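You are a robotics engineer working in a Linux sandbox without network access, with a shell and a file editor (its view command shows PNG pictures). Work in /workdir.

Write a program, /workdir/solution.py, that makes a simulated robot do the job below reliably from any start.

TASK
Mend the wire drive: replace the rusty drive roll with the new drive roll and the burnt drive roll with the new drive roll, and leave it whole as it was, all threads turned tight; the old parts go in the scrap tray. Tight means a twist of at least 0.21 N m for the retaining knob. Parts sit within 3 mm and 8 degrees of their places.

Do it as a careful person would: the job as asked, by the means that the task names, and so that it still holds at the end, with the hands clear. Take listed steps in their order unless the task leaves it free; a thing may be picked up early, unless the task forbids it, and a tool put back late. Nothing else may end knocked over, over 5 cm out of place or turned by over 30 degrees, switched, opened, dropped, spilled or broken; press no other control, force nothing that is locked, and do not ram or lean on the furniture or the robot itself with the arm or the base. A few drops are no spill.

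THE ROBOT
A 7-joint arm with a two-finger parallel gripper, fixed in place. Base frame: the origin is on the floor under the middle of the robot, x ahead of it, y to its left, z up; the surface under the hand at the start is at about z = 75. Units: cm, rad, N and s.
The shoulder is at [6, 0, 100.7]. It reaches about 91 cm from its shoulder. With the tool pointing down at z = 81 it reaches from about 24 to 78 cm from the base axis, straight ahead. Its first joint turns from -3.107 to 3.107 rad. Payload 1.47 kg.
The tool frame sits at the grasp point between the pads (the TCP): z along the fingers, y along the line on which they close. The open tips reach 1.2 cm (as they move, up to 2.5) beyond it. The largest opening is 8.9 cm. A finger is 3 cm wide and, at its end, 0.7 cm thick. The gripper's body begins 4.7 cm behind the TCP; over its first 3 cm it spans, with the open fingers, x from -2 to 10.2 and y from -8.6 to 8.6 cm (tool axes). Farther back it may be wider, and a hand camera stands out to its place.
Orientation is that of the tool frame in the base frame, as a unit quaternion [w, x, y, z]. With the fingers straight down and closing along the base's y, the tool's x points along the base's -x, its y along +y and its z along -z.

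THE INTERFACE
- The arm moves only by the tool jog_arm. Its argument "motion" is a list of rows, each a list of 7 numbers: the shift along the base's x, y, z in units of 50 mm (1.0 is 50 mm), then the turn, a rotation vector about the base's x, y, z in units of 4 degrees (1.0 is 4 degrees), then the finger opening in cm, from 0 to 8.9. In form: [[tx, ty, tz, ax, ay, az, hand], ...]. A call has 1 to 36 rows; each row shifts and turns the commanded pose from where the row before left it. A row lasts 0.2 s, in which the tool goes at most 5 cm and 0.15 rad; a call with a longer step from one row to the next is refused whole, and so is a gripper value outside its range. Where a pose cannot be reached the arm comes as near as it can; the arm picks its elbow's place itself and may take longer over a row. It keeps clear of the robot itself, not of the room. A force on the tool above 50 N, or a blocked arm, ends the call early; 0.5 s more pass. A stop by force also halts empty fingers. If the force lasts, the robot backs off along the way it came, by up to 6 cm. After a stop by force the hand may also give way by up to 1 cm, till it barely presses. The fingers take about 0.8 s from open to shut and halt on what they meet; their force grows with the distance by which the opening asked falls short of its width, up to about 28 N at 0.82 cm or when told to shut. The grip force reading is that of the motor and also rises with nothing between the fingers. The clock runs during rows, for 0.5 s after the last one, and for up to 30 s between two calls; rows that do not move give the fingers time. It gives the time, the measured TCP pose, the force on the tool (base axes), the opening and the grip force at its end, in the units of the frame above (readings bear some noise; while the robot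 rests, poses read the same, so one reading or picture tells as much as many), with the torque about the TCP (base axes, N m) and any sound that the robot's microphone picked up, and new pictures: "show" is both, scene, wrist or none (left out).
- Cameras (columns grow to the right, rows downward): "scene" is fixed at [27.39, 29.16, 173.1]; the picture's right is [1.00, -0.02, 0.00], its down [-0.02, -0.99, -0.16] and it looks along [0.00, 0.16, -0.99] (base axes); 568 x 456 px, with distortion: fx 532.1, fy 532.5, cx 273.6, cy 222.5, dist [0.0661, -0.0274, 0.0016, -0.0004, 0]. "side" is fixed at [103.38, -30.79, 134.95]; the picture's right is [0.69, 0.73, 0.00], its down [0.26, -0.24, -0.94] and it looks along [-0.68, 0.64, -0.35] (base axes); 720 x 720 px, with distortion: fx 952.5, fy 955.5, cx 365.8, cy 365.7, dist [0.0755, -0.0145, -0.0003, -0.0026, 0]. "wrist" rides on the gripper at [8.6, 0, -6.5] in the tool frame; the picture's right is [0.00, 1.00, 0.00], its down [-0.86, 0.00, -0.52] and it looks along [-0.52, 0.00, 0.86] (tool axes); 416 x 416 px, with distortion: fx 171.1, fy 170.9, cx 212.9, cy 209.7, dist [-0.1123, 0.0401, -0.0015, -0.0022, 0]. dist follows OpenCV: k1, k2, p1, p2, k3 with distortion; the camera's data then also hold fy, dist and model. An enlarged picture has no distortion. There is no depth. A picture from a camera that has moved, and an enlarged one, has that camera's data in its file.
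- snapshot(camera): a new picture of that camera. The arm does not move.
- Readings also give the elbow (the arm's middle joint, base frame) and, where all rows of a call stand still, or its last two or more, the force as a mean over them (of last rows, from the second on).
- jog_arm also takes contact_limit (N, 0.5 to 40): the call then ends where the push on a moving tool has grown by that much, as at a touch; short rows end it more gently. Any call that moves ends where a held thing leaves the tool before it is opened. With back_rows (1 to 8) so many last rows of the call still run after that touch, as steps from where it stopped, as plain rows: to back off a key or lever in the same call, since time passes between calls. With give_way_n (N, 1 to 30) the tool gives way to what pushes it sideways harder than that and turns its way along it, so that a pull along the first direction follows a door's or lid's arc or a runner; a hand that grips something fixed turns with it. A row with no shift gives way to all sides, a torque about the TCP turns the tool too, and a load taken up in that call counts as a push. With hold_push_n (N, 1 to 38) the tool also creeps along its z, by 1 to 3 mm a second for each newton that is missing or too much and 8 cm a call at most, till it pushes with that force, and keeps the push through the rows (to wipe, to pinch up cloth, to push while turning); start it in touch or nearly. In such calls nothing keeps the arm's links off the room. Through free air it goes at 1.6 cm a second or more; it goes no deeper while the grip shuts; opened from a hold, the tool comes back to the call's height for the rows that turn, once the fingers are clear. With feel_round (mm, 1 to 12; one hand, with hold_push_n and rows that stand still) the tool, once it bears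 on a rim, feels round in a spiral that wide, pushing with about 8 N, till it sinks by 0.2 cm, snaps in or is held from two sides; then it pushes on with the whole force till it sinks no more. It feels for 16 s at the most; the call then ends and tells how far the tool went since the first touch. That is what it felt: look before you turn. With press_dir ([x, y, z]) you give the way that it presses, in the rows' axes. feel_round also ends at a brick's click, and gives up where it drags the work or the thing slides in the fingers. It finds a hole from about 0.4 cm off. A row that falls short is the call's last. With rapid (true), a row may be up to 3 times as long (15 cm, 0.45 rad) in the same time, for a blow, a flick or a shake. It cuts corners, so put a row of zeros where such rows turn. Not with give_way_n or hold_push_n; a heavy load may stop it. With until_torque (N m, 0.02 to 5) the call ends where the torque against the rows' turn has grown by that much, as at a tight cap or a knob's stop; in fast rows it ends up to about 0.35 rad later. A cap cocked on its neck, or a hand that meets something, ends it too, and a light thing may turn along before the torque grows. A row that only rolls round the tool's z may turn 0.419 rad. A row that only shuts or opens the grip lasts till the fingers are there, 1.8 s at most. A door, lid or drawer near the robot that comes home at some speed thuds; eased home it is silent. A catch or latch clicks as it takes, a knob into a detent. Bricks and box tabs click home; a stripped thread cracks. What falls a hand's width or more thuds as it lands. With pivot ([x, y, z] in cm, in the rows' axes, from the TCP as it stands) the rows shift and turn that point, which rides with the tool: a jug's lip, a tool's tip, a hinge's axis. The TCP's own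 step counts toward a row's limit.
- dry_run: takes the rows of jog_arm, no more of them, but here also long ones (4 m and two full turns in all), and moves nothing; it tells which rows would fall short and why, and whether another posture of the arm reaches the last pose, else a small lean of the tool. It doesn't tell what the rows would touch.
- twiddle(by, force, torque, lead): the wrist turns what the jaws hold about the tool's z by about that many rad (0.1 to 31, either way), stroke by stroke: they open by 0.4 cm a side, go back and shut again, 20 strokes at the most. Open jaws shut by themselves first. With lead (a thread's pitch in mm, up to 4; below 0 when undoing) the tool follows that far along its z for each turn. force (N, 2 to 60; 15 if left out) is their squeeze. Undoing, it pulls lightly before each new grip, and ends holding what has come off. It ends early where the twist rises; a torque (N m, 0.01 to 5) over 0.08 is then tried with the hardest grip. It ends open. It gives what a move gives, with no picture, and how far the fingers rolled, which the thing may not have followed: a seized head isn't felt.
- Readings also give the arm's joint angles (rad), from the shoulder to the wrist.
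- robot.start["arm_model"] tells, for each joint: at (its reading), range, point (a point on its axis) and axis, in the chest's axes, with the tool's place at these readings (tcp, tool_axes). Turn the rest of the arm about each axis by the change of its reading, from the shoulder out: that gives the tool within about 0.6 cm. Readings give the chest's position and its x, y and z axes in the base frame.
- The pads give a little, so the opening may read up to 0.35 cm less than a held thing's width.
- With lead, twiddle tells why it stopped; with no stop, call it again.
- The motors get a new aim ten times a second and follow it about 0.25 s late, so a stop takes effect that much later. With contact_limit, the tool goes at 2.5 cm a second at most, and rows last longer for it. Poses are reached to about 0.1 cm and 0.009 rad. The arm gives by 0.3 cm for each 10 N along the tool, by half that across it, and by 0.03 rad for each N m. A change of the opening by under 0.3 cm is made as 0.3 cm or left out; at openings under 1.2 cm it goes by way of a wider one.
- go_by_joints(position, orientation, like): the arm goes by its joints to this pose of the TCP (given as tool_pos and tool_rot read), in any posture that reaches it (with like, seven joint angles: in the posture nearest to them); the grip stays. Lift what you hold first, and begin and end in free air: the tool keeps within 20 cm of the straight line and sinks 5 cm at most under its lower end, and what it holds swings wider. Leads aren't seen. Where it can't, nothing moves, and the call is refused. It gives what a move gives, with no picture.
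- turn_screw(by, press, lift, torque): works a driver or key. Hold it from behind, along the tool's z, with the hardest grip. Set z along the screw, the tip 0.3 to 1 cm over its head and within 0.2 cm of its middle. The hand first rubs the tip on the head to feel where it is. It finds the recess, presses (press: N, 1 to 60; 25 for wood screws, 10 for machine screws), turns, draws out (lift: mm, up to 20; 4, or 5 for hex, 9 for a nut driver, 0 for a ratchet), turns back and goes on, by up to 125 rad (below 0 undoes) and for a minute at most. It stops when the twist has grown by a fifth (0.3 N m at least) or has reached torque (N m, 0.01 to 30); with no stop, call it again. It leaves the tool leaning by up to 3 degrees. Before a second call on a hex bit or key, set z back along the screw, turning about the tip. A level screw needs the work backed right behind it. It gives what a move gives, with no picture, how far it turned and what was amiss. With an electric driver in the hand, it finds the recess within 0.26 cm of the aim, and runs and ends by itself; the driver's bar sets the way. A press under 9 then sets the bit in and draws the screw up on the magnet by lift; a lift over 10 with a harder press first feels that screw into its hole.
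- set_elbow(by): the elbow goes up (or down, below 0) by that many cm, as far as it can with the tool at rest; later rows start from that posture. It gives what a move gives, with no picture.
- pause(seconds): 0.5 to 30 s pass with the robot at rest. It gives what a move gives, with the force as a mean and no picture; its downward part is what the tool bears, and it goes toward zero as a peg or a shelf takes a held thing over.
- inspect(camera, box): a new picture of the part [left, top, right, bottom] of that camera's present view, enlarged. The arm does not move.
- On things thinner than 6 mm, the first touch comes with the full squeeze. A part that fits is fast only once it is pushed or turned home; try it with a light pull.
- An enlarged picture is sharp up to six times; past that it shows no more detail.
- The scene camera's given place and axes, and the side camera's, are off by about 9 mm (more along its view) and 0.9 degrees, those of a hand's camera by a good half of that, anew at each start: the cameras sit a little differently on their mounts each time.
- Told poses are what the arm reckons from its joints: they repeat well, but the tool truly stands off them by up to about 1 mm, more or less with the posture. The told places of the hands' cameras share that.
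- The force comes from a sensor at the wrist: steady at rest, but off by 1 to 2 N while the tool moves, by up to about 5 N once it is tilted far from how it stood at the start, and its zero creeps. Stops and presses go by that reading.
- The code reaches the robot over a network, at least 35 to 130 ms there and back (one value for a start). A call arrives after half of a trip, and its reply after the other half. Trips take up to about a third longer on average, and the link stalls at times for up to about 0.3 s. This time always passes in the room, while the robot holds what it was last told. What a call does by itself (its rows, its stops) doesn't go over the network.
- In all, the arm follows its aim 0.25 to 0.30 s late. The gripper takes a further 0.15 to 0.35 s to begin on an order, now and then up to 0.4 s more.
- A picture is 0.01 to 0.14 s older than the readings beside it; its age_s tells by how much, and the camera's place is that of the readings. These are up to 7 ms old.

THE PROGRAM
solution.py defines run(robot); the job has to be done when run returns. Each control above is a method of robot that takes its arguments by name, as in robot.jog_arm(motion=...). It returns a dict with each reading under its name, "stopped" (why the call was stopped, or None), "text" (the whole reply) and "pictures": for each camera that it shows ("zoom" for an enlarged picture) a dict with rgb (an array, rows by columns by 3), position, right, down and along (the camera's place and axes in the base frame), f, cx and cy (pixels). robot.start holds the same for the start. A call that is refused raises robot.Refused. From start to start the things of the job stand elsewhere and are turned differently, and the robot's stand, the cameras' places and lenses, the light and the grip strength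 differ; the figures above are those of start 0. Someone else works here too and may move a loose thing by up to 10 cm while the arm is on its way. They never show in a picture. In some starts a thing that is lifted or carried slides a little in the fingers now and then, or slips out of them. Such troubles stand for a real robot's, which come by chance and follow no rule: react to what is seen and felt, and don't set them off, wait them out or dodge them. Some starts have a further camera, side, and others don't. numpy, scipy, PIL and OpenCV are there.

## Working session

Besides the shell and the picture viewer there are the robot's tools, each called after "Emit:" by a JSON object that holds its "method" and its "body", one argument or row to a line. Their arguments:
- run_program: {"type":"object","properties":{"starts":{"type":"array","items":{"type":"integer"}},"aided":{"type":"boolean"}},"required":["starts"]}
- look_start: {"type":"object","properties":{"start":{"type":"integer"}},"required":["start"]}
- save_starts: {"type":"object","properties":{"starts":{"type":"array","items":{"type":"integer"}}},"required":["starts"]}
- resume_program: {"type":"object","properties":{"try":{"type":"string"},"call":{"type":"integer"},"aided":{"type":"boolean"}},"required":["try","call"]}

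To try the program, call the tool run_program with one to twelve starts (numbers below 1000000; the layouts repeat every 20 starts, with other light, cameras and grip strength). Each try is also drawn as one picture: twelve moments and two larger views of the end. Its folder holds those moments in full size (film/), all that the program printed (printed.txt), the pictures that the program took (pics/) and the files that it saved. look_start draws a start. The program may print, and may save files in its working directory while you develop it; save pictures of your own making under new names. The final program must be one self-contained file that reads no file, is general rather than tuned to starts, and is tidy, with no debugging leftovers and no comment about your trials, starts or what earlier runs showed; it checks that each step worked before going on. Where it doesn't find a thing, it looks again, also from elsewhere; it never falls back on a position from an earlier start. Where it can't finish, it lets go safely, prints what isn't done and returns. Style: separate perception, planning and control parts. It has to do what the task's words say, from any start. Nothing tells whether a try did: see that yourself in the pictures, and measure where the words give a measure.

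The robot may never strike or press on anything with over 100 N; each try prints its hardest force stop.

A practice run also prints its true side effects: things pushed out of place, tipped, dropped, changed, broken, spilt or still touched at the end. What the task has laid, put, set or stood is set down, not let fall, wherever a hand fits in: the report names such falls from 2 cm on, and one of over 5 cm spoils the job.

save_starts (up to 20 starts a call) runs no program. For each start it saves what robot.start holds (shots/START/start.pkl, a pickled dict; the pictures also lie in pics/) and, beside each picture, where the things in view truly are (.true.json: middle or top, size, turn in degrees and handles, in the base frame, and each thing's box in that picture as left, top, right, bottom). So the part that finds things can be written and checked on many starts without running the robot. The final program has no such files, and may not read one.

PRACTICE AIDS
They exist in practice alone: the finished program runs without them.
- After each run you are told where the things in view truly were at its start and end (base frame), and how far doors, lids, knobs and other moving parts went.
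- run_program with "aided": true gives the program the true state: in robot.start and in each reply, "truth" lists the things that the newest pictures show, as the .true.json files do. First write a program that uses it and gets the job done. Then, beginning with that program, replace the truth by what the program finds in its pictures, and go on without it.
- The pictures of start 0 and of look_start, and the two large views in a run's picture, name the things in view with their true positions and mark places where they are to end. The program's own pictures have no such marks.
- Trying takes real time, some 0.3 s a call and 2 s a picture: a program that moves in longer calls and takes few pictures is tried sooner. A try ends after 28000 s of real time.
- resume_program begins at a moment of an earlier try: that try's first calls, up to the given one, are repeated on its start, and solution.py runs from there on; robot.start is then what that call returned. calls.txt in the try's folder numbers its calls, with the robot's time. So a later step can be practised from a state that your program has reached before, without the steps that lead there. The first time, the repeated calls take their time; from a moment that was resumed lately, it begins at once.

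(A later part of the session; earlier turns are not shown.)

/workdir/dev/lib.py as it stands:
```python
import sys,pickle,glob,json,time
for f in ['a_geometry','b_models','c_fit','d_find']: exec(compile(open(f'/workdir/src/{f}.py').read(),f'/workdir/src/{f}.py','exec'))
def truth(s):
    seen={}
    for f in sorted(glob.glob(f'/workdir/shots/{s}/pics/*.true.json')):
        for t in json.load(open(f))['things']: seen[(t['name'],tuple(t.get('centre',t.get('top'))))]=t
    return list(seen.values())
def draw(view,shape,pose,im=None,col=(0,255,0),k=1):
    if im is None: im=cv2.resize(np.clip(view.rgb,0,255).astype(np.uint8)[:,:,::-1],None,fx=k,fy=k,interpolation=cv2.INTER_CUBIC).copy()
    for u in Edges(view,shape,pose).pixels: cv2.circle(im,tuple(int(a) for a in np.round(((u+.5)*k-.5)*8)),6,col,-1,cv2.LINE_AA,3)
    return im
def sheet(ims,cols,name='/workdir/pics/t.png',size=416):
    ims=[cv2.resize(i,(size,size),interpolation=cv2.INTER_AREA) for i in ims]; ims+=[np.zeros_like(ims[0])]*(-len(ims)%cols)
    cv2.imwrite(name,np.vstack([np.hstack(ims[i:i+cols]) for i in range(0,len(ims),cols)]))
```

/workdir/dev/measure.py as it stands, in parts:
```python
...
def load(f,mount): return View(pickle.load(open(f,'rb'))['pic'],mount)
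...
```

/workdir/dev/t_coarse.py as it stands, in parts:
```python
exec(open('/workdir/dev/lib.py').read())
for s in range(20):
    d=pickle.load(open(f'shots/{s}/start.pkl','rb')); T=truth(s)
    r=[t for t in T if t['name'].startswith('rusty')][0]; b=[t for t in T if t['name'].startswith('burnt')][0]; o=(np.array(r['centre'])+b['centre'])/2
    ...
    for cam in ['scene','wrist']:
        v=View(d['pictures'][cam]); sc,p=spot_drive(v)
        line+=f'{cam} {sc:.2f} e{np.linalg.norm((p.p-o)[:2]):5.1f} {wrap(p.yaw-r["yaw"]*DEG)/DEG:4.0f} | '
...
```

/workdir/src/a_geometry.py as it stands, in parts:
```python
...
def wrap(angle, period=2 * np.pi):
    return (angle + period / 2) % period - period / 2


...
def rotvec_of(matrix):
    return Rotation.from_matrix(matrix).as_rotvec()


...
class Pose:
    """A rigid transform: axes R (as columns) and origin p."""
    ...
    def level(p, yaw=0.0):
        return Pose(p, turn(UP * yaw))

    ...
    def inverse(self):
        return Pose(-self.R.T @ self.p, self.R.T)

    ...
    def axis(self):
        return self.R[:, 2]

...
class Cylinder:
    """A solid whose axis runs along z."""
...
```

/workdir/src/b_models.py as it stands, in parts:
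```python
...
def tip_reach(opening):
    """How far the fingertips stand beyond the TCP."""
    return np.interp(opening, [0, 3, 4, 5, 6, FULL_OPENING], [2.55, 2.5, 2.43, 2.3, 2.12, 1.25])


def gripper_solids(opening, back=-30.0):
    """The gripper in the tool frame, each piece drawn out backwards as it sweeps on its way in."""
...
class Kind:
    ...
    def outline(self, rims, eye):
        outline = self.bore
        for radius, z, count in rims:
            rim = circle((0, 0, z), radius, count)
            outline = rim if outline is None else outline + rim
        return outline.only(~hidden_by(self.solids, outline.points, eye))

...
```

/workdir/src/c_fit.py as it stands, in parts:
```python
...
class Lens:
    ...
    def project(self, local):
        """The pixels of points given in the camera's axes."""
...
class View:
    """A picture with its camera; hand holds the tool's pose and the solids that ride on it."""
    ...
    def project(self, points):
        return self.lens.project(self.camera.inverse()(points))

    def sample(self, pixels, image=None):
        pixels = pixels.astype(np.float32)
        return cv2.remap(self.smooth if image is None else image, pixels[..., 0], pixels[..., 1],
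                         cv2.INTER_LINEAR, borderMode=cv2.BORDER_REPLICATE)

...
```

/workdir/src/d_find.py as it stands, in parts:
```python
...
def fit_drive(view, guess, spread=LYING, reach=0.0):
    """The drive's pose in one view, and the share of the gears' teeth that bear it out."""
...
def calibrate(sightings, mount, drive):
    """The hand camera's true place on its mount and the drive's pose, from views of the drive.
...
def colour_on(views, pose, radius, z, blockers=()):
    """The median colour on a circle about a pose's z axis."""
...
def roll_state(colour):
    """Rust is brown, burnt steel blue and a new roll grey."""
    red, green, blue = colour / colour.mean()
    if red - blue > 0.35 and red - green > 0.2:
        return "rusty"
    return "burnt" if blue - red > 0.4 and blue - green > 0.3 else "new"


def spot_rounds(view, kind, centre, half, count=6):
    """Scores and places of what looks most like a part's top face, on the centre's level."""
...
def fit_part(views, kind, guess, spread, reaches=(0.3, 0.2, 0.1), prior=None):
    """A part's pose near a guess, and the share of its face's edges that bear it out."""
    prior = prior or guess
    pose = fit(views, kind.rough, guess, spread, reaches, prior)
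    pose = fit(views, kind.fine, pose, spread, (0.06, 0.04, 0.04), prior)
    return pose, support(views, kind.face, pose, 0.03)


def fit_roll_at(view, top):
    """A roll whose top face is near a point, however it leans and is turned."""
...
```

```bash
cd /workdir && ls runs/012_start0 runs/012_start0/* | head -50; cat runs/012_start0/printed.txt | head -40; cat runs/012_start0/calls.txt | head -40; for f in dev/e6.py dev/e7.py dev/e8.py; do echo "--- $f"; cat $f; done
```

```text
runs/012_start0/calls.txt
runs/012_start0/film.png
runs/012_start0/h711.pkl
runs/012_start0/h711.png
runs/012_start0/h715.pkl
runs/012_start0/h715.png
runs/012_start0/h73.pkl
runs/012_start0/h73.png
runs/012_start0/h77.pkl
runs/012_start0/h77.png
runs/012_start0/printed.txt
runs/012_start0/solution.py

runs/012_start0:
calls.txt
film
film.png
h711.pkl
h711.png
h715.pkl
h715.png
h73.pkl
h73.png
h77.pkl
h77.png
pics
printed.txt
solution.py

runs/012_start0/film:
00_310s.png
01_310s.png
02_385s.png
03_385s.png
04_385s.png
05_450s.png
06_450s.png
07_485s.png
08_485s.png
09_485s.png
10_509s.png
11_509s.png

runs/012_start0/pics:
131_side.json
131_side.png
132_zoom.json
132_zoom.png
137_zoom.json
137_zoom.png
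 487.1 [22.36, 52.33, 86.15] 126.9 F [0.2, -1.7, 1.8] M [-0.16, 0.2, 0.02] w 2.94 27.8 j7 -0.712 
 488.3 [22.36, 52.33, 86.14] 126.3 F [0.6, -0.5, 0.6] M [-0.19, 0.26, 0.31] w 2.94 28.5 j7 -0.703 
 489.5 [22.36, 52.33, 86.14] 124.7 F [0.2, -1.4, 1.3] M [-0.14, 0.21, 0.34] w 2.94 28.5 j7 -0.677 
 490.6 [22.37, 52.33, 86.13] 123.1 F [1.1, 0.5, 0.1] M [-0.21, 0.36, 0.24] w 2.94 28.0 j7 -0.653 
 491.8 [22.37, 52.33, 86.13] 121.7 F [0.5, -1.1, 1.0] M [-0.16, 0.25, 0.41] w 2.94 27.8 j7 -0.628 
     retaining knob [22.3, 52.3, 83.6] -111.0 0 [82.2, 85.0]
     retaining knob [30.7, 52.3, 83.6] 0.0 0 [82.2, 85.0]
     burnt drive roll [30.7, 52.3, 81.5] 0.0 0 [80.8, 82.2]
 493.2 [22.37, 52.33, 86.12] 120.5 F [-0.1, -2.2, 1.9] M [-0.05, 0.11, 0.59] w 2.94 27.7 j7 -0.611 
 494.4 [22.37, 52.34, 86.12] 119.1 F [1.1, 1.4, -0.1] M [0.05, -0.01, 0.31] w 2.94 27.7 j7 -0.588 
 495.6 [22.36, 52.36, 86.12] 117.3 F [0.5, -0.5, 1.1] M [-0.02, 0.12, 0.53] w 2.94 28.0 j7 -0.557 
 496.8 [22.35, 52.37, 86.12] 115.9 F [-0.5, 0.1, -0.1] M [0.25, -0.26, 0.41] w 3.01 27.8 j7 -0.534 
     retaining knob [22.3, 52.3, 83.6] -113.0 0 [82.2, 85.0]
     retaining knob [30.7, 52.3, 83.6] 0.0 0 [82.2, 85.0]
     burnt drive roll [30.7, 52.3, 81.5] 0.0 0 [80.8, 82.2]
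 498.0 [22.35, 52.38, 86.11] 114.3 F [0.6, 1.7, -0.1] M [0.04, 0.05, 0.33] w 3.01 27.9 j7 -0.508 
 499.2 [22.34, 52.39, 86.13] 112.8 F [-0.6, -0.4, 0.2] M [0.13, -0.1, 0.46] w 3.01 27.6 j7 -0.483 
 500.4 [22.35, 52.36, 86.13] 111.2 F [-0.3, 1.9, -0.3] M [0.21, -0.19, 0.42] w 3.01 28.1 j7 -0.461 
 501.6 [22.35, 52.37, 86.12] 109.7 F [-0.4, 0.1, -0.1] M [0.24, -0.32, 0.32] w 3.01 27.4 j7 -0.435 
     retaining knob [22.3, 52.3, 83.6] -114.0 0 [82.2, 85.0]
     retaining knob [30.7, 52.3, 83.6] 0.0 0 [82.2, 85.0]
     burnt drive roll [30.7, 52.3, 81.5] 0.0 0 [80.8, 82.2]
 502.9 [22.34, 52.38, 86.12] 108.1 F [0.3, 1.9, 0.0] M [0.17, -0.16, 0.23] w 3.01 27.8 j7 -0.408 
 504.0 [22.35, 52.38, 86.12] 106.7 F [0.8, 1.4, 0.0] M [0.05, 0.1, 0.18] w 3.01 28.1 j7 -0.384 
 505.2 [22.35, 52.37, 86.12] 105.0 F [1.2, 1.4, -0.2] M [-0.08, 0.19, 0.17] w 2.94 27.9 j7 -0.356 
 506.4 [22.35, 52.39, 86.12] 103.6 F [0.9, 1.5, 0.2] M [-0.14, 0.25, 0.07] w 2.94 27.7 j7 -0.335 
     retaining knob [22.3, 52.3, 83.6] -114.0 0 [82.2, 85.0]
     retaining knob [30.7, 52.3, 83.6] 0.0 0 [82.2, 85.0]
     burnt drive roll [30.7, 52.3, 81.5] 0.0 0 [80.8, 82.2]
 508.1 [22.32, 52.3, 86.19] 103.0 F [0.1, -0.2, 0.0] M [0.04, 0.02, 0.0] w 4.56 0.2 j7 -0.328 
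 509.1 [22.36, 52.29, 92.15] 103.0 F [0.5, 0.3, -0.4] M [-0.03, 0.09, 0.0] w 4.56 0.1 j7 -0.368 
1 1.4 s jog_arm
2 2.8 s jog_arm
3 5.0 s jog_arm
4 10.4 s jog_arm
5 11.2 s jog_arm
6 12.6 s jog_arm
7 16.7 s jog_arm
8 17.5 s jog_arm
9 18.9 s jog_arm
10 22.7 s jog_arm
11 23.5 s jog_arm
12 24.9 s jog_arm
13 28.3 s jog_arm
14 29.1 s jog_arm
15 30.7 s jog_arm
16 34.2 s jog_arm
17 35.0 s jog_arm
18 36.8 s jog_arm
19 40.2 s jog_arm
20 41.0 s jog_arm
21 42.7 s jog_arm
22 46.3 s jog_arm
23 47.1 s jog_arm
24 48.9 s jog_arm
25 50.2 s jog_arm
26 51.8 s jog_arm
27 51.9 s inspect
28 52.0 s snapshot
29 114.9 s twiddle
30 178.3 s twiddle
31 178.4 s snapshot
32 238.1 s twiddle
33 238.2 s snapshot
34 240.0 s jog_arm
35 241.0 s jog_arm
36 244.0 s jog_arm
37 246.9 s jog_arm
38 247.0 s snapshot
39 247.1 s inspect
40 248.9 s jog_arm
--- dev/e6.py
def run(robot):
    a=A(robot); a.w=8.9
    a.go(a.p+[0,0,4])
    a.go([11.8,60.4,92],down(208),w=5.4)
    a.go([11.8,60.4,77.75],hold=1)
    a.go(w=0,hold=2)
    zoom_at(a,'wrist',a.p-[0,0,1.6],2.4,'h0')
    a.go(a.p+[0,0,12])
    zoom_at(a,'wrist',a.p-[0,0,1.6],2.4,'h1')
    a.go([22.4,52.32,89],down(90))
    a.go([22.4,52.32,87],hold=1)
    zoom_at(a,'wrist',a.p-[0,0,1.6],2.4,'h2')
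    zoom_at(a,'wrist',[22.3,52.3,82],6,'h3')
    a.go([22.4,52.32,85.3],step=0.5)
    for z in [85.0,84.7,84.4,84.1,83.8,83.5,83.2]:
        r=a.go([22.4,52.32,z],step=0.1,contact_limit=5)
        if r['stopped']: break
    a.go(w=4.9,hold=2)
    a.go(a.p+[0,0,6])
    tr(zoom_at(a,'wrist',[22.3,52.3,82],3.2,'h4'),'new')
    a.go([34.3,49.05,91],down(135),w=4.4)
    a.go([34.3,49.05,83.8],hold=1)
    a.go(w=0,hold=2)
    a.go(a.p+[0,0,7])
    zoom_at(a,'wrist',a.p-[0,0,1.8],2.4,'h5')
    a.go([22.4,52.32,89],down(90))
    a.go([22.4,52.32,87.6],hold=1)
    a.go([22.4,52.32,85.5],step=0.08,contact_limit=4)
    tr(zoom_at(a,'side',[22.3,52.3,84],4,'h6'),'retaining')
    for i in range(6):
        r=robot.twiddle(by=20,force=30,lead=1.25,torque=0.3); a.last=r; a.sync(); brief(r)
        tr(zoom_at(a,'side',[22.3,52.3,84],4,'h7%d'%i),'retaining')
        if r['stopped']: break
    a.w=4.5
    a.go(a.p+[0,0,6])
--- dev/e7.py
def fine(a,p,R=None,n=4):
    for i in range(n):
        a.sync()
        if np.linalg.norm(a.p-p)<0.025: break
        a.go(p,R)
def run(robot):
    a=A(robot); a.w=0
    for dx,dy in [(0,0),(0.06,0),(0.12,0),(-0.06,0),(-0.12,0),(0,0.06),(0,0.12),(0,-0.06),(0,-0.12),(0,0)]:
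        print('--',dx,dy)
        P=np.array([22.33+dx,52.32+dy,87.8])
        a.sync(); a.go([a.p[0],a.p[1],87.8])
        fine(a,P,down(90))
        a.sync()
        a.go(a.p-[0,0,1.8],step=0.06,contact_limit=3)
        tr(zoom_at(a,'side',[22.3,52.3,84],2,'h6'),'retaining')
    for i in range(6):
        r=robot.twiddle(by=20,force=30,lead=1.25,torque=0.3); a.last=r; a.sync(); brief(r)
        tr(zoom_at(a,'side',[22.3,52.3,84],4,'h7%d'%i),'retaining')
        if r['stopped']: break
    a.w=4.5
    a.go(a.p+[0,0,6])
--- dev/e8.py
def run(robot):
    a=A(robot); a.w=0
    a.go(a.p-[0,0,1.8],step=0.06,contact_limit=3)
    r=robot.jog_arm(motion=[[0,0,0,0,0,0,0]]*10,hold_push_n=8,feel_round=3); a.last=r; a.sync(); brief(r)
    tr(zoom_at(a,'side',[22.3,52.3,84],2,'h6'),'retaining')
    if a.p[2]>86.95: return
    for i in range(6):
        r=robot.twiddle(by=20,force=30,lead=1.25,torque=0.3); a.last=r; a.sync(); brief(r)
        l=zoom_at(a,'side',[22.3,52.3,84],4,'h7%d'%i); tr(l,'retaining')
        if r['stopped']: break
    a.w=4.5
    a.go(a.p+[0,0,6])
```

View /workdir/start0/pics/000_scene.png

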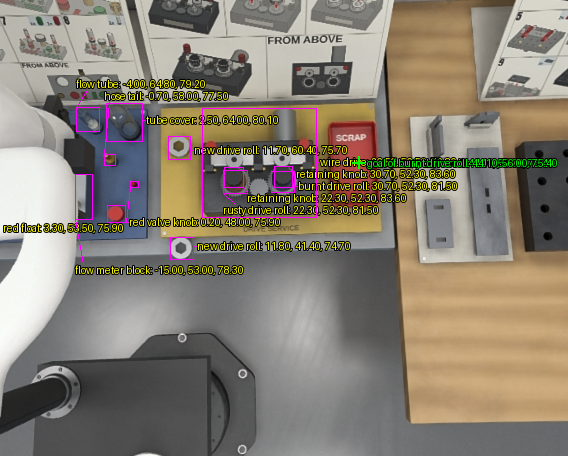

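View /workdir/start0/pics/000_side.png

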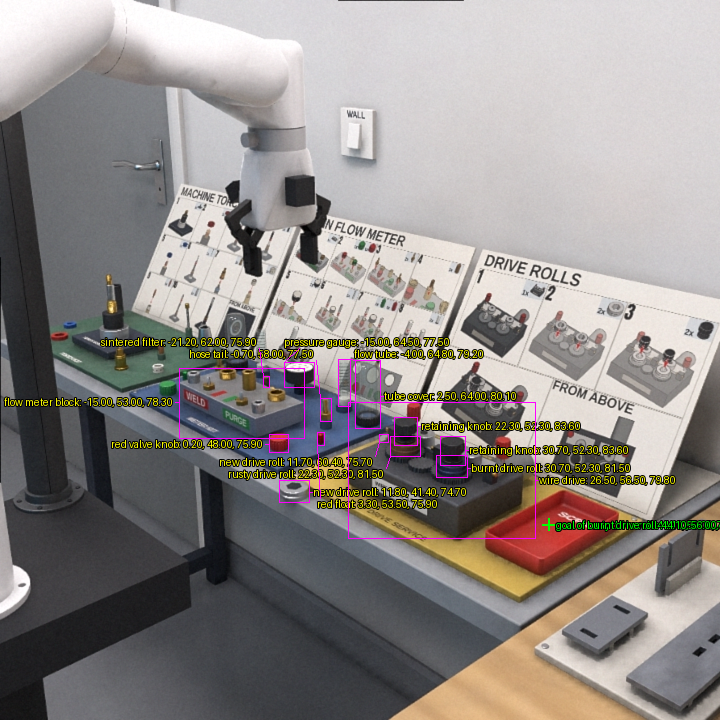

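```bash
cd /workdir && cat > dev/t_layouts.py <<'E'
exec(open('/workdir/dev/lib.py').read())
ims=[]
for s in range(20):
    d=pickle.load(open(f'shots/{s}/start.pkl','rb')); T=truth(s)
    r=[t for t in T if t['name'].startswith('rusty')][0]; b=[t for t in T if t['name'].startswith('burnt')][0]; o=(np.array(r['centre'])+b['centre'])/2
    D=Pose.level([o[0],o[1],80.8],r['yaw']*DEG)
    line=f'{s:2d} o={o[:2].round(0)} y={r["yaw"]:4.0f} tool={np.round(d["tool_pos"],0)} cams={len(d["pictures"])} '
    for t in T:
        if t['name'].startswith('new'):
            q=D.inverse()(t['centre']); line+=f'| ({q[0]:5.1f},{q[1]:5.1f},{t["centre"][2]}) t{t["tilt"]:2d} y{wrap((t["yaw"]-r["yaw"])*DEG,HEX_STEP)/DEG:3.0f}'
    print(line)
    v=View(d['pictures']['scene'])
    xs,ys=np.meshgrid(np.linspace(-36,28,400),np.linspace(28,-22,312))
    P=D(np.stack([xs,ys,0*xs-4.5],-1))
    im=v.sample(v.project(P),v.rgb).clip(0,255).astype(np.uint8)[:,:,::-1].copy()
    cv2.putText(im,str(s),(5,20),0,0.7,(0,0,255),2); ims.append(im)
cv2.imwrite('pics/t.png',np.vstack([np.hstack(ims[i:i+4]) for i in range(0,20,4)]))
E
python3 dev/t_layouts.py
```

```text
 0 o=[26. 52.] y=   0 tool=[  3.  48. 104.] cams=3 | (-14.7,-10.9,74.7) t 0 y  5| (-14.8,  8.1,75.7) t 0 y -2
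 1 o=[26. 62.] y=   0 tool=[ 23.  35. 104.] cams=3 | (-22.7,  5.6,75.7) t 0 y 13| (-20.4, -4.5,75.6) t14 y 21
 2 o=[22. 57.] y=   0 tool=[ 44.  31. 105.] cams=3 | (-19.5, -6.8,75.7) t 0 y-12| (-14.8,  7.5,75.7) t 0 y-10
 3 o=[26. 57.] y=   0 tool=[  1.  44. 109.] cams=3 | (-10.3,-10.4,75.2) t18 y-14| (-17.2,  2.6,75.7) t 0 y  9
 4 o=[32. 52.] y=   0 tool=[ 25.  34. 107.] cams=3 | (-20.4, -5.4,75.7) t 0 y 15| (-17.1,  3.2,75.7) t 0 y-28
 5 o=[32. 57.] y=   0 tool=[ -6.  45. 108.] cams=3 | (-15.5, -7.4,75.7) t 0 y -0| (-20.3,  5.5,75.7) t 0 y-21
 6 o=[42. 18.] y= -45 tool=[ 34.  13. 114.] cams=3 | (-17.2, -1.8,75.7) t 0 y -1| (-19.0,  5.5,75.5) t26 y 23
 7 o=[32. 47.] y=   0 tool=[ 38.  11. 111.] cams=3 | (-17.0,-10.3,75.3) t18 y -6| (-14.0,  7.6,75.7) t 0 y-29
 8 o=[16. 52.] y=   0 tool=[ 13.  51. 110.] cams=3 | (-16.2, -9.4,75.5) t25 y-10| (-14.6,  4.0,75.7) t 0 y -5
 9 o=[32. 52.] y=   0 tool=[  7.  38. 109.] cams=3 | (-15.8, -7.2,75.7) t 0 y  5| (-17.1,  3.6,75.7) t 0 y-30
10 o=[22. 52.] y=   0 tool=[ 41.  34. 105.] cams=3 | ( -8.5,-10.1,75.3) t19 y-22| (-20.1, -5.7,75.7) t 0 y -2
11 o=[26. 57.] y=   0 tool=[ 19.  34. 107.] cams=3 | (-22.2,  5.8,75.7) t 0 y -2| (-14.0,  3.4,75.7) t 0 y 10
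12 o=[45. 22.] y= -45 tool=[ 46.  16. 105.] cams=3 | (-20.5, -7.0,75.5) t18 y -7| (-17.9,  4.8,75.7) t 0 y-14
13 o=[26. 57.] y=   0 tool=[  5.  38. 108.] cams=3 | (-21.5, -9.6,75.4) t21 y 22| (-15.4,  8.9,75.7) t 0 y-30
14 o=[32. 52.] y=   0 tool=[ 27.  39. 109.] cams=3 | (-14.2, -0.3,75.7) t 0 y-24| (-17.1, 12.7,75.7) t 0 y -9
15 o=[16. 57.] y=   0 tool=[-18.  35. 110.] cams=3 | ( -8.0,-10.4,75.2) t18 y 19| (-15.6,  7.5,75.7) t 0 y-29
16 o=[32. 47.] y=   0 tool=[ 43.  32. 103.] cams=3 | (-19.1,  0.1,75.6) t11 y-28| (  6.3, -9.5,75.4) t24 y  8
17 o=[32. 52.] y=   0 tool=[ -1.  37. 111.] cams=3 | (-15.1, -9.4,75.5) t26 y 28| (-15.6,  3.3,75.7) t 0 y 15
18 o=[32. 52.] y=   0 tool=[ -8.  37. 109.] cams=3 | (-10.1,-10.5,75.2) t18 y 15| (-17.1, -6.1,75.7) t 0 y-24
19 o=[26. 62.] y=   0 tool=[  6.  41. 109.] cams=3 | (-15.2, -1.8,75.7) t 0 y 10| (-14.1,  8.2,75.7) t 0 y-15
```

View /workdir/pics/t.png

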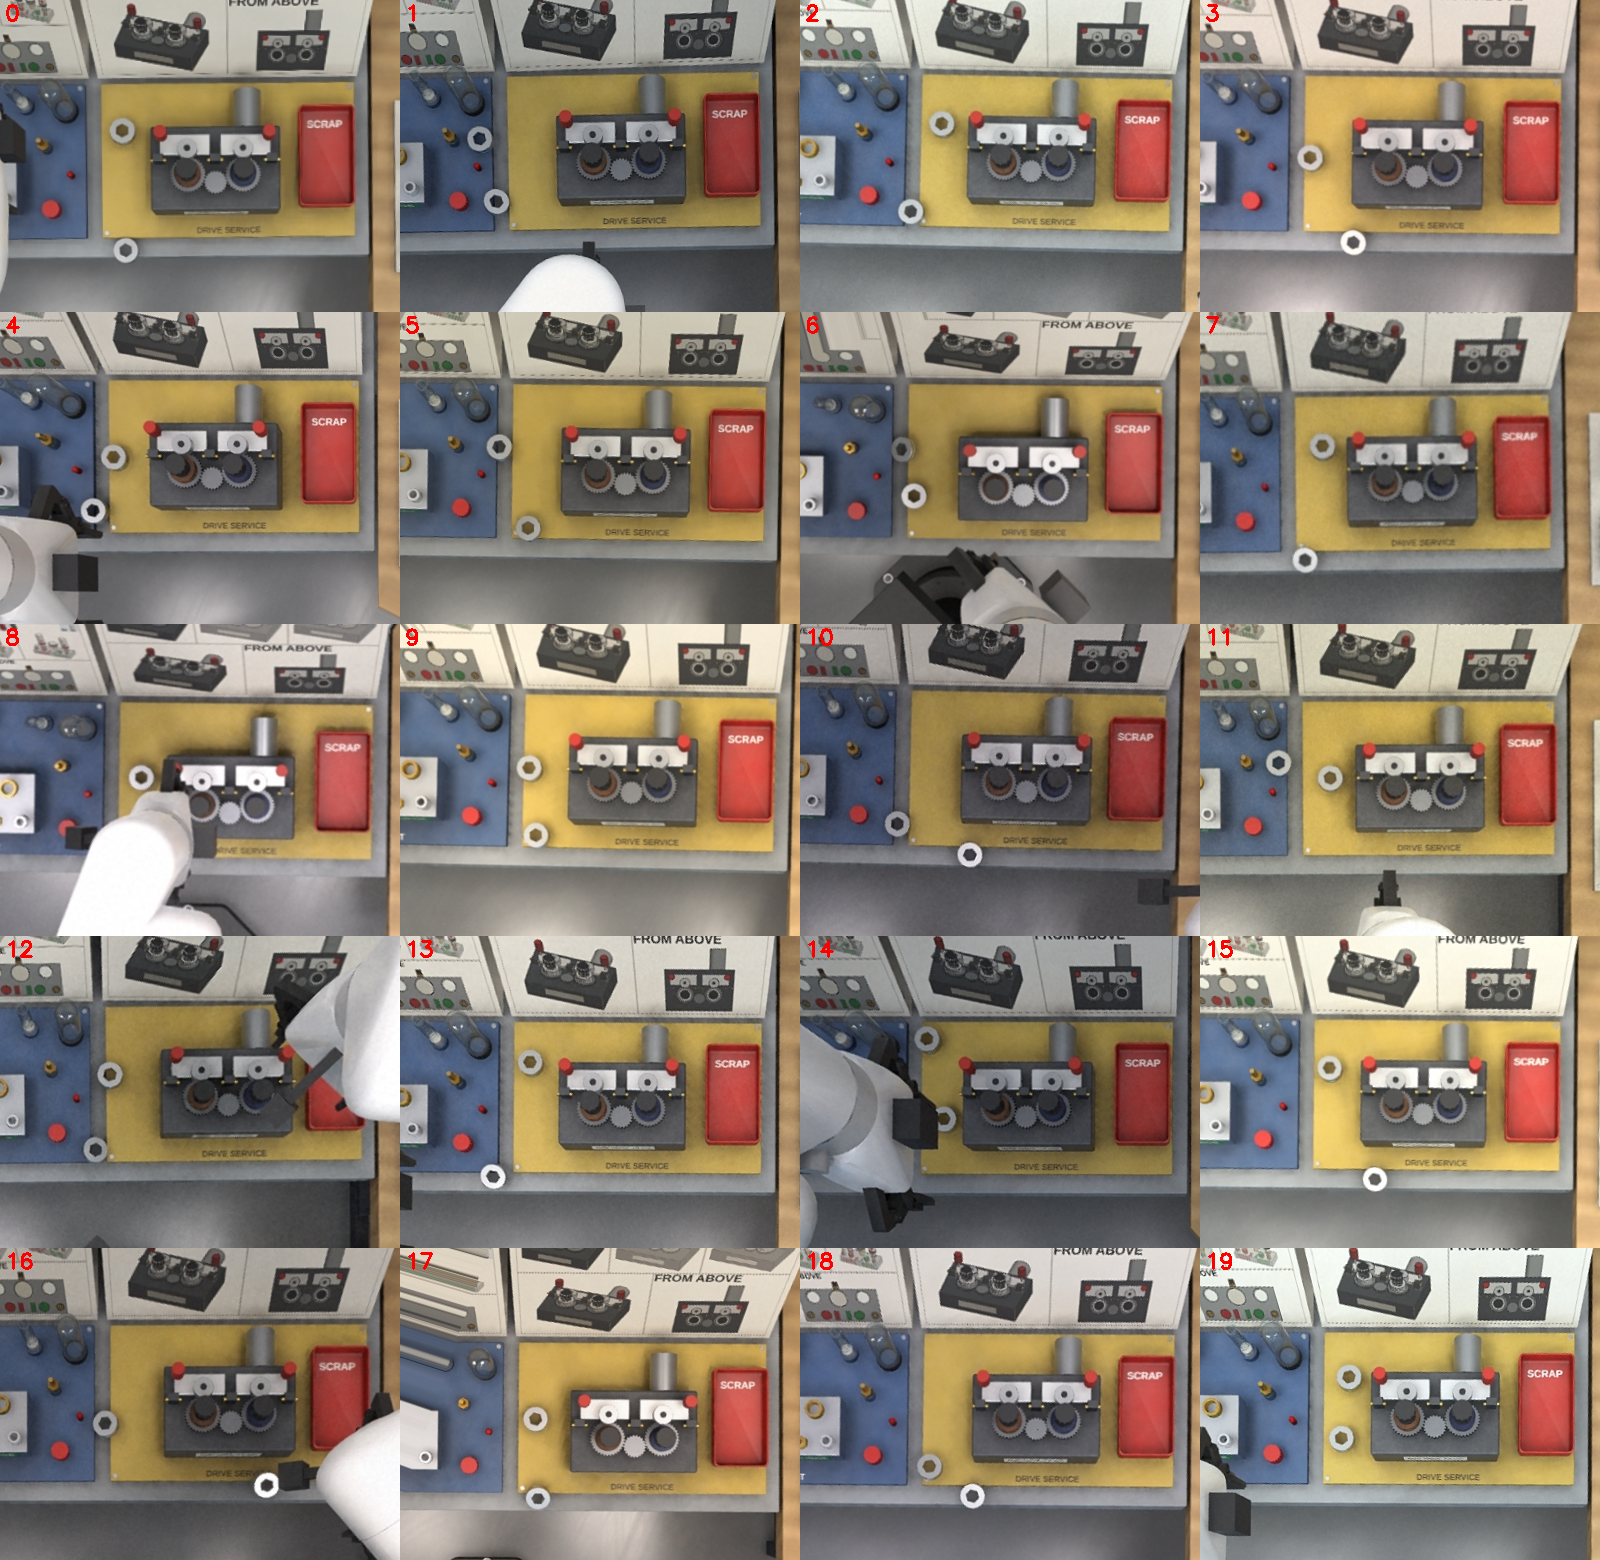

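```bash
cd /workdir && cat > dev/t_fit.py <<'E'
exec(open('/workdir/dev/lib.py').read())
def q2R(q): return Rotation.from_quat([q[1],q[2],q[3],q[0]]).as_matrix()
def load(f,mount=None,w=8.9,extra=()):
    d=pickle.load(open(f,'rb')); tool=Pose(d['pos'],q2R(d['rot']))
    return View(d['pic'],mount,(tool,gripper_solids(w)+list(extra))),tool
S=[]
guess=Pose.level([27.3,51.6,80.8],1*DEG)
for i in range(20):
    v,tool=load(f'runs/008_start0/m{i:02d}.pkl'); t0=time.time()
    p,s=fit_drive(v,guess,UNKNOWN,3.0)
    print(i,tool.p.round(1),round(tool.yaw/DEG),round(tool.tilt/DEG),p.p.round(2),round(p.yaw/DEG,2),round(s,2),'%.2fs'%(time.time()-t0))
    if s>0.5: S.append((v,v.camera.inverse()@p))
t0=time.time()
m,D=calibrate(S,Pose(),guess); print(m.p,rotvec_of(m.R)/DEG,D.p,D.yaw/DEG,D.tilt/DEG,time.time()-t0)
c=pickle.load(open('dev/cal0.pkl','rb')); print(c[0],rotvec_of(c[1])/DEG,c[2])
for v,_ in S:
    p,s=fit_drive(v,D); print((p.p-D.p).round(3),round(s,2),end='; ')
print()
for x in (-SHAFT_X,SHAFT_X):
    print(x,[roll_state(colour_on([v],D@Pose([x,0,0]),1.7,1.4,[Cylinder((0,0),1.5,(2.8,4.2))])) for v,_ in S[:6]],colour_on([v for v,_ in S],D@Pose([x,0,0]),1.7,1.4,[Cylinder((0,0),1.5,(2.8,4.2))]))
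for f in ['k20','k21','k22']:
    v,tool=load(f'runs/008_start0/{f}.pkl',m); p,s=fit_part([v],KNOB,Pose([34.2,49.1,80]),LYING); print(f,p.p.round(3),round(s,2))
for f in ['r23','r24']:
    v,tool=load(f'runs/008_start0/{f}.pkl',m); t0=time.time(); c=spot_rounds(v,ROLL,[12,60,76.4],5); p,s=fit_roll_at(v,c[0][1]); print(f,c[0],p.p.round(3),p.tilt/DEG,wrap(p.yaw,HEX_STEP)/DEG,round(s,2),time.time()-t0)
ims=[]
for f,kind,w in [('h0',ROLL,4),('h1',ROLL,4),('h2',ROLL,4),('h5',KNOB,3)]:
    v,tool=load(f'runs/009_start0/{f}.pkl',m,w)
    g=tool@Pose([0,0,tip_reach(w)+kind.tip_height],np.diag([1.,-1,-1]))
    best=max([fit_part([v],kind,g@Pose.level([0,0,0],a*DEG),np.r_[.5,.1,.5,3*DEG,10*DEG,20*DEG]) for a in (0,20,40)],key=lambda r:r[1])
    q=tool.inverse()@best[0]; print(f,q.p.round(3),(q.axis[:2]/DEG).round(1),round(wrap(q.yaw,HEX_STEP)/DEG,1),round(best[1],2)); ims.append(draw(v,kind.fine,best[0]))
sheet(ims,4)
E
python3 dev/t_fit.py
```

```text
0 [26.5 53.8 92. ] 90 0 [26.5  53.07 81.26] -0.28 0.99 0.66s
1 [26.5 49.2 91. ] 90 25 [26.51 52.81 81.52] -0.27 1.0 0.43s
2 [26.5 57.6 91.4] 90 20 [26.48 53.14 80.95] -0.29 0.99 0.47s
3 [30.2 51.  91. ] 87 25 [26.72 52.92 81.41] -0.13 0.99 0.44s
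4 [23. 51. 91.] 93 25 [26.29 52.92 81.36] -0.36 1.0 0.45s
5 [26.5 53.9 92. ] 30 0 [27.24 52.77 81.24] -0.28 0.99 0.56s
6 [26.5 53.9 92. ] -30 0 [27.32 51.97 81.24] -0.27 0.99 0.41s
7 [24.6 57.2 91.3] -60 20 [26.97 51.85 81.46] -0.26 0.98 0.44s
8 [23.3 52.  91.3] 30 20 [27.07 52.66 81.49] -0.26 1.0 0.46s
9 [26.6 53.9 92. ] 150 0 [25.89 52.58 81.27] -0.26 1.0 0.40s
10 [26.5 53.9 92. ] -150 0 [25.97 51.79 81.24] -0.3 0.99 0.45s
11 [30.6 56.2 91. ] -150 25 [26.2  51.93 81.49] -0.29 0.99 0.45s
12 [22.3 53.5 89. ] -180 0 [25.78 52.17 81.3 ] -0.27 1.0 0.31s
13 [22.3 53.6 89. ] 90 0 [26.51 53.04 81.23] -0.23 1.0 0.40s
14 [22.3 50.2 88.2] 90 25 [26.53 52.79 81.56] -0.28 1.0 0.41s
15 [22.3 53.6 88.9] 0 0 [27.37 52.38 81.23] -0.23 1.0 0.30s
16 [30.8 53.6 88.9] -180 0 [25.81 52.2  81.17] -0.15 1.0 0.42s
17 [30.8 53.6 89. ] 90 0 [26.51 53.07 81.23] -0.25 1.0 0.32s
18 [30.8 50.2 88.2] 90 25 [26.5  52.83 81.5 ] -0.21 1.0 0.32s
19 [30.8 53.5 88.9] 0 0 [27.38 52.4  81.26] -0.2 0.99 0.30s
[0.07751474 0.54868104 0.78446202] [ 0.34230167  0.09334502 -0.19964435] [26.60937637 52.28501387 80.80449975] -0.051848327141830276 0.23476996567747194 0.6967360973358154
[0.06848035 0.5398898  0.80152005] [ 0.32370419  0.11584072 -0.18328534] [26.60805925 52.28220164 80.80202284]
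[-0.004  0.012  0.004] 0.99; [ 0.008  0.002 -0.016] 1.0; [-0.028 -0.018 -0.004] 1.0; [-0.005  0.004 -0.022] 0.99; [-0.005  0.001  0.005] 1.0; [0.021 0.01  0.001] 0.99; [-0.004 -0.009  0.006] 0.99; [-0.009  0.018 -0.004] 0.99; [ 0.012 -0.002  0.009] 1.0; [ 0.011 -0.004  0.02 ] 1.0; [-0.006 -0.02   0.005] 0.99; [-0.002 -0.007 -0.021] 1.0; [-0.03   0.008  0.027] 1.0; [ 0.006 -0.019 -0.007] 1.0; [ 0.023 -0.013  0.016] 1.0; [-0.022  0.017  0.012] 1.0; [-0.015  0.01   0.005] 1.0; [ 0.01  -0.015 -0.01 ] 1.0; [-0.003  0.    -0.015] 1.0; [-0.016 -0.    -0.002] 0.99; 
-4.2 ['new', 'new', 'new', 'new', 'new', 'new'] [146.70703 147.98438 157.60645]
4.2 ['burnt', 'burnt', 'new', 'burnt', 'burnt', 'burnt'] [43.833984 46.229492 66.18115 ]
k20 [34.245 49.012 80.005] 0.35
k21 [34.255 48.976 79.998] 0.48
k22 [34.319 49.028 80.002] 0.58
r23 (0.8040482997894287, array([11.75, 60.5 , 76.4 ])) [11.723 60.474 75.038] 0.12168278091835051 -1.890007415131492 0.91 0.1026613712310791
r24 (0.8329899311065674, array([11.75, 60.5 , 76.4 ])) [11.808 60.469 75.03 ] 0.3192086691516306 -1.8573083852926866 0.91 0.10482907295227051
h0 [ 0.157 -0.013  2.7  ] [ 0.4 -0. ] -30.0 0.88
h1 [ 0.12  -0.003  2.672] [ 0.4 -0.1] -30.0 0.89
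h2 [0.08  0.033 2.727] [ 0.3 -0.1] -29.9 0.94
h5 [-0.117 -0.037  3.508] [5.2 1.1] -0.4 0.55
```

```bash
cd /workdir && cat >> dev/t_fit.py <<'E'
ims=[]
for f in ['k20','k21','k22']:
    v,tool=load(f'runs/008_start0/{f}.pkl',m); p,s=fit_part([v],KNOB,Pose([34.2,49.1,80]),LYING); ims.append(draw(v,KNOB.fine,p,k=2))
v,tool=load(f'runs/009_start0/h5.pkl',m,3); ims.append(draw(v,KNOB.fine,best[0],k=2))
v,tool=load(f'runs/009_start0/h2.pkl',m,4); ims.append(v.rgb[:,:,::-1].astype(np.uint8))
v,tool=load(f'runs/009_start0/h3.pkl',m,4); ims.append(v.rgb[:,:,::-1].astype(np.uint8))
sheet(ims,3,size=560)
E
python3 dev/t_fit.py >/dev/null
```

```text
(no output)
```

View /workdir/pics/t.png

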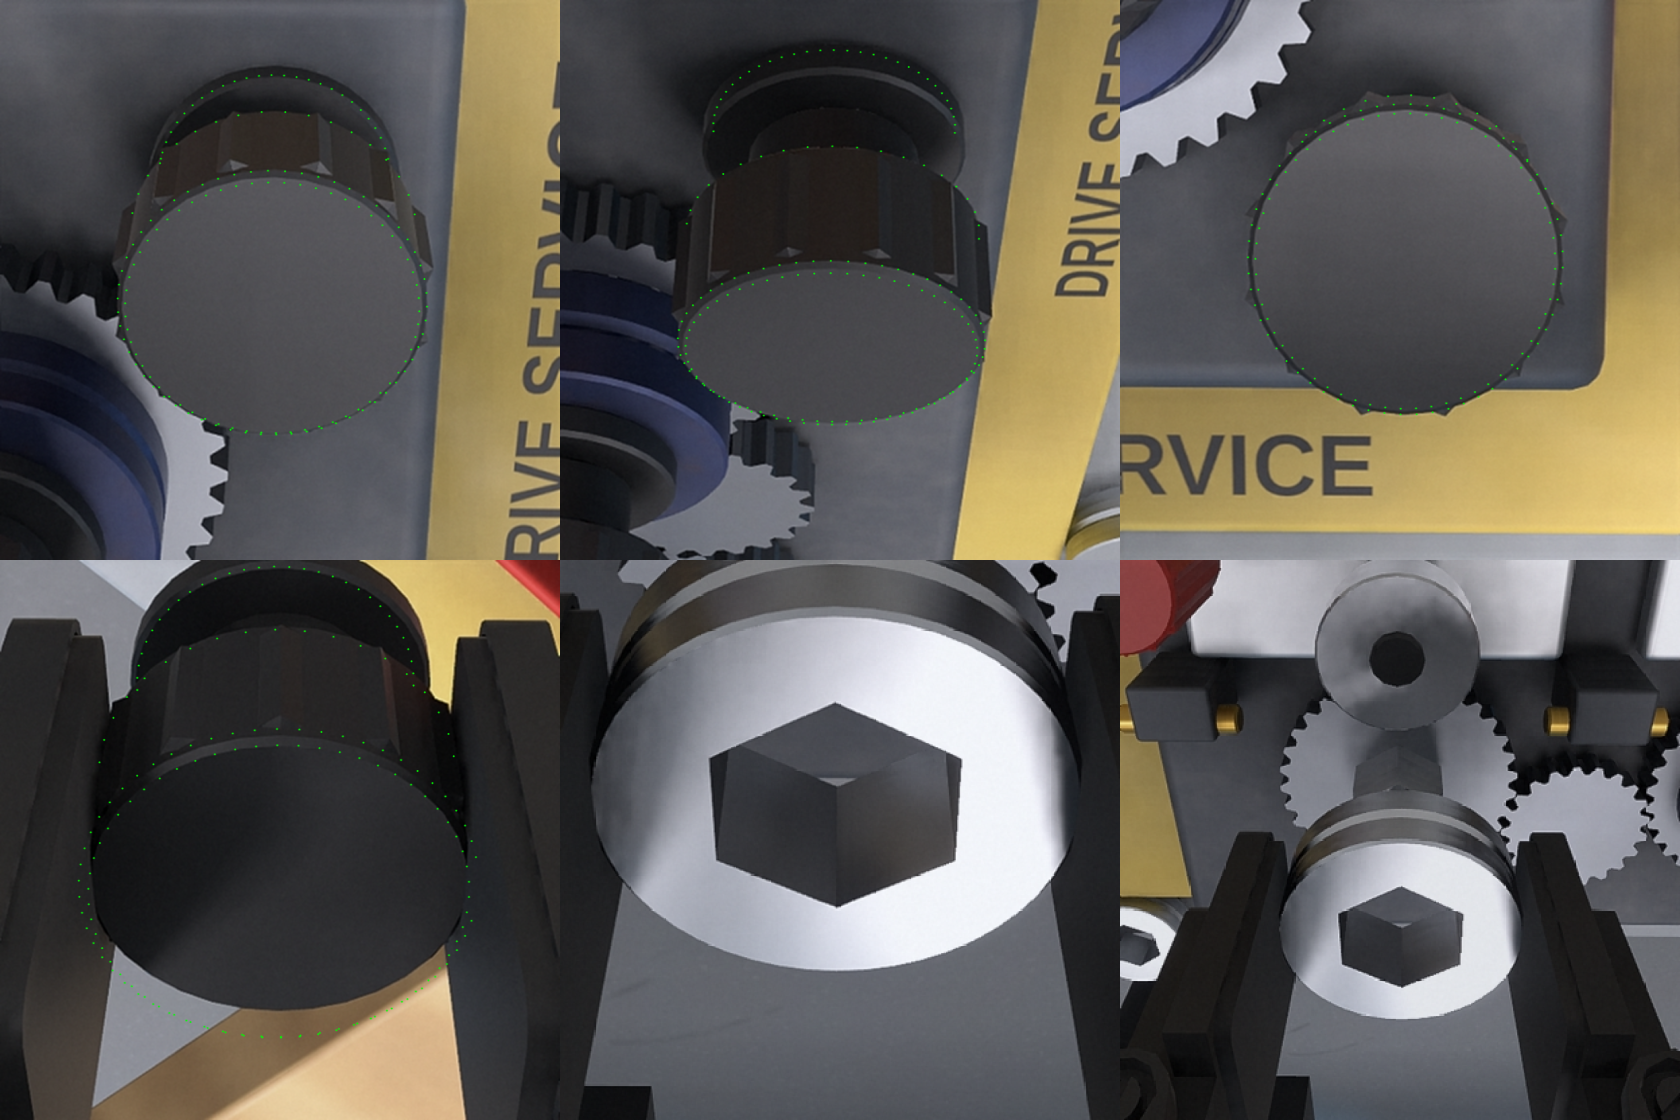

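```bash
cd /workdir && cat > dev/t_knob.py <<'E'
exec(open('/workdir/dev/lib.py').read())
def q2R(q): return Rotation.from_quat([q[1],q[2],q[3],q[0]]).as_matrix()
c=pickle.load(open('dev/cal0.pkl','rb')); m=Pose(c[0],c[1])
def load(f,mount=None,w=8.9,extra=()):
    d=pickle.load(open(f,'rb')); tool=Pose(d['pos'],q2R(d['rot']))
    return View(d['pic'],mount,(tool,gripper_solids(w)+list(extra))),tool
V=[load(f'runs/008_start0/{f}.pkl',m)[0] for f in ['k20','k21','k22']]
P=Pose([34.31,49.02,80])
ims=[]
for rims in [[(1.40,2.8),(1.455,2.74),(1.455,1.4),(1.34,0.35),(1.4,0.29),(1.4,0.0)]]:
  sh=lambda e:KNOB.outline([(r,z,60) for r,z in rims],e)
  for v in V:
    p=fit([v],sh,P,np.r_[1,1,.1,.001,.001,.001],(0.1,0.05,0.03)); print(p.p.round(3))
    v.rgb=255*(v.rgb/255)**0.55
    ims.append(draw(v,sh,p,k=2))
  v,tool=load(f'runs/009_start0/h5.pkl',m,3)
  g=tool@Pose([0,0,3.8],np.diag([1.,-1,-1]))
  p=fit([v],sh,g,np.r_[1,1,1,.001,.001,.001],(0.3,0.2,0.1,0.05,0.03)); print((tool.inverse()@p).p.round(3)); v.rgb=255*(v.rgb/255)**0.55;ims.append(draw(v,sh,p,k=2))
sheet(ims,2,size=800)
E
python3 dev/t_knob.py
```

```text
[34.357 49.035 80.093]
[34.385 48.995 80.063]
[34.308 49.015 80.075]
[0.181 0.012 3.608]
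```

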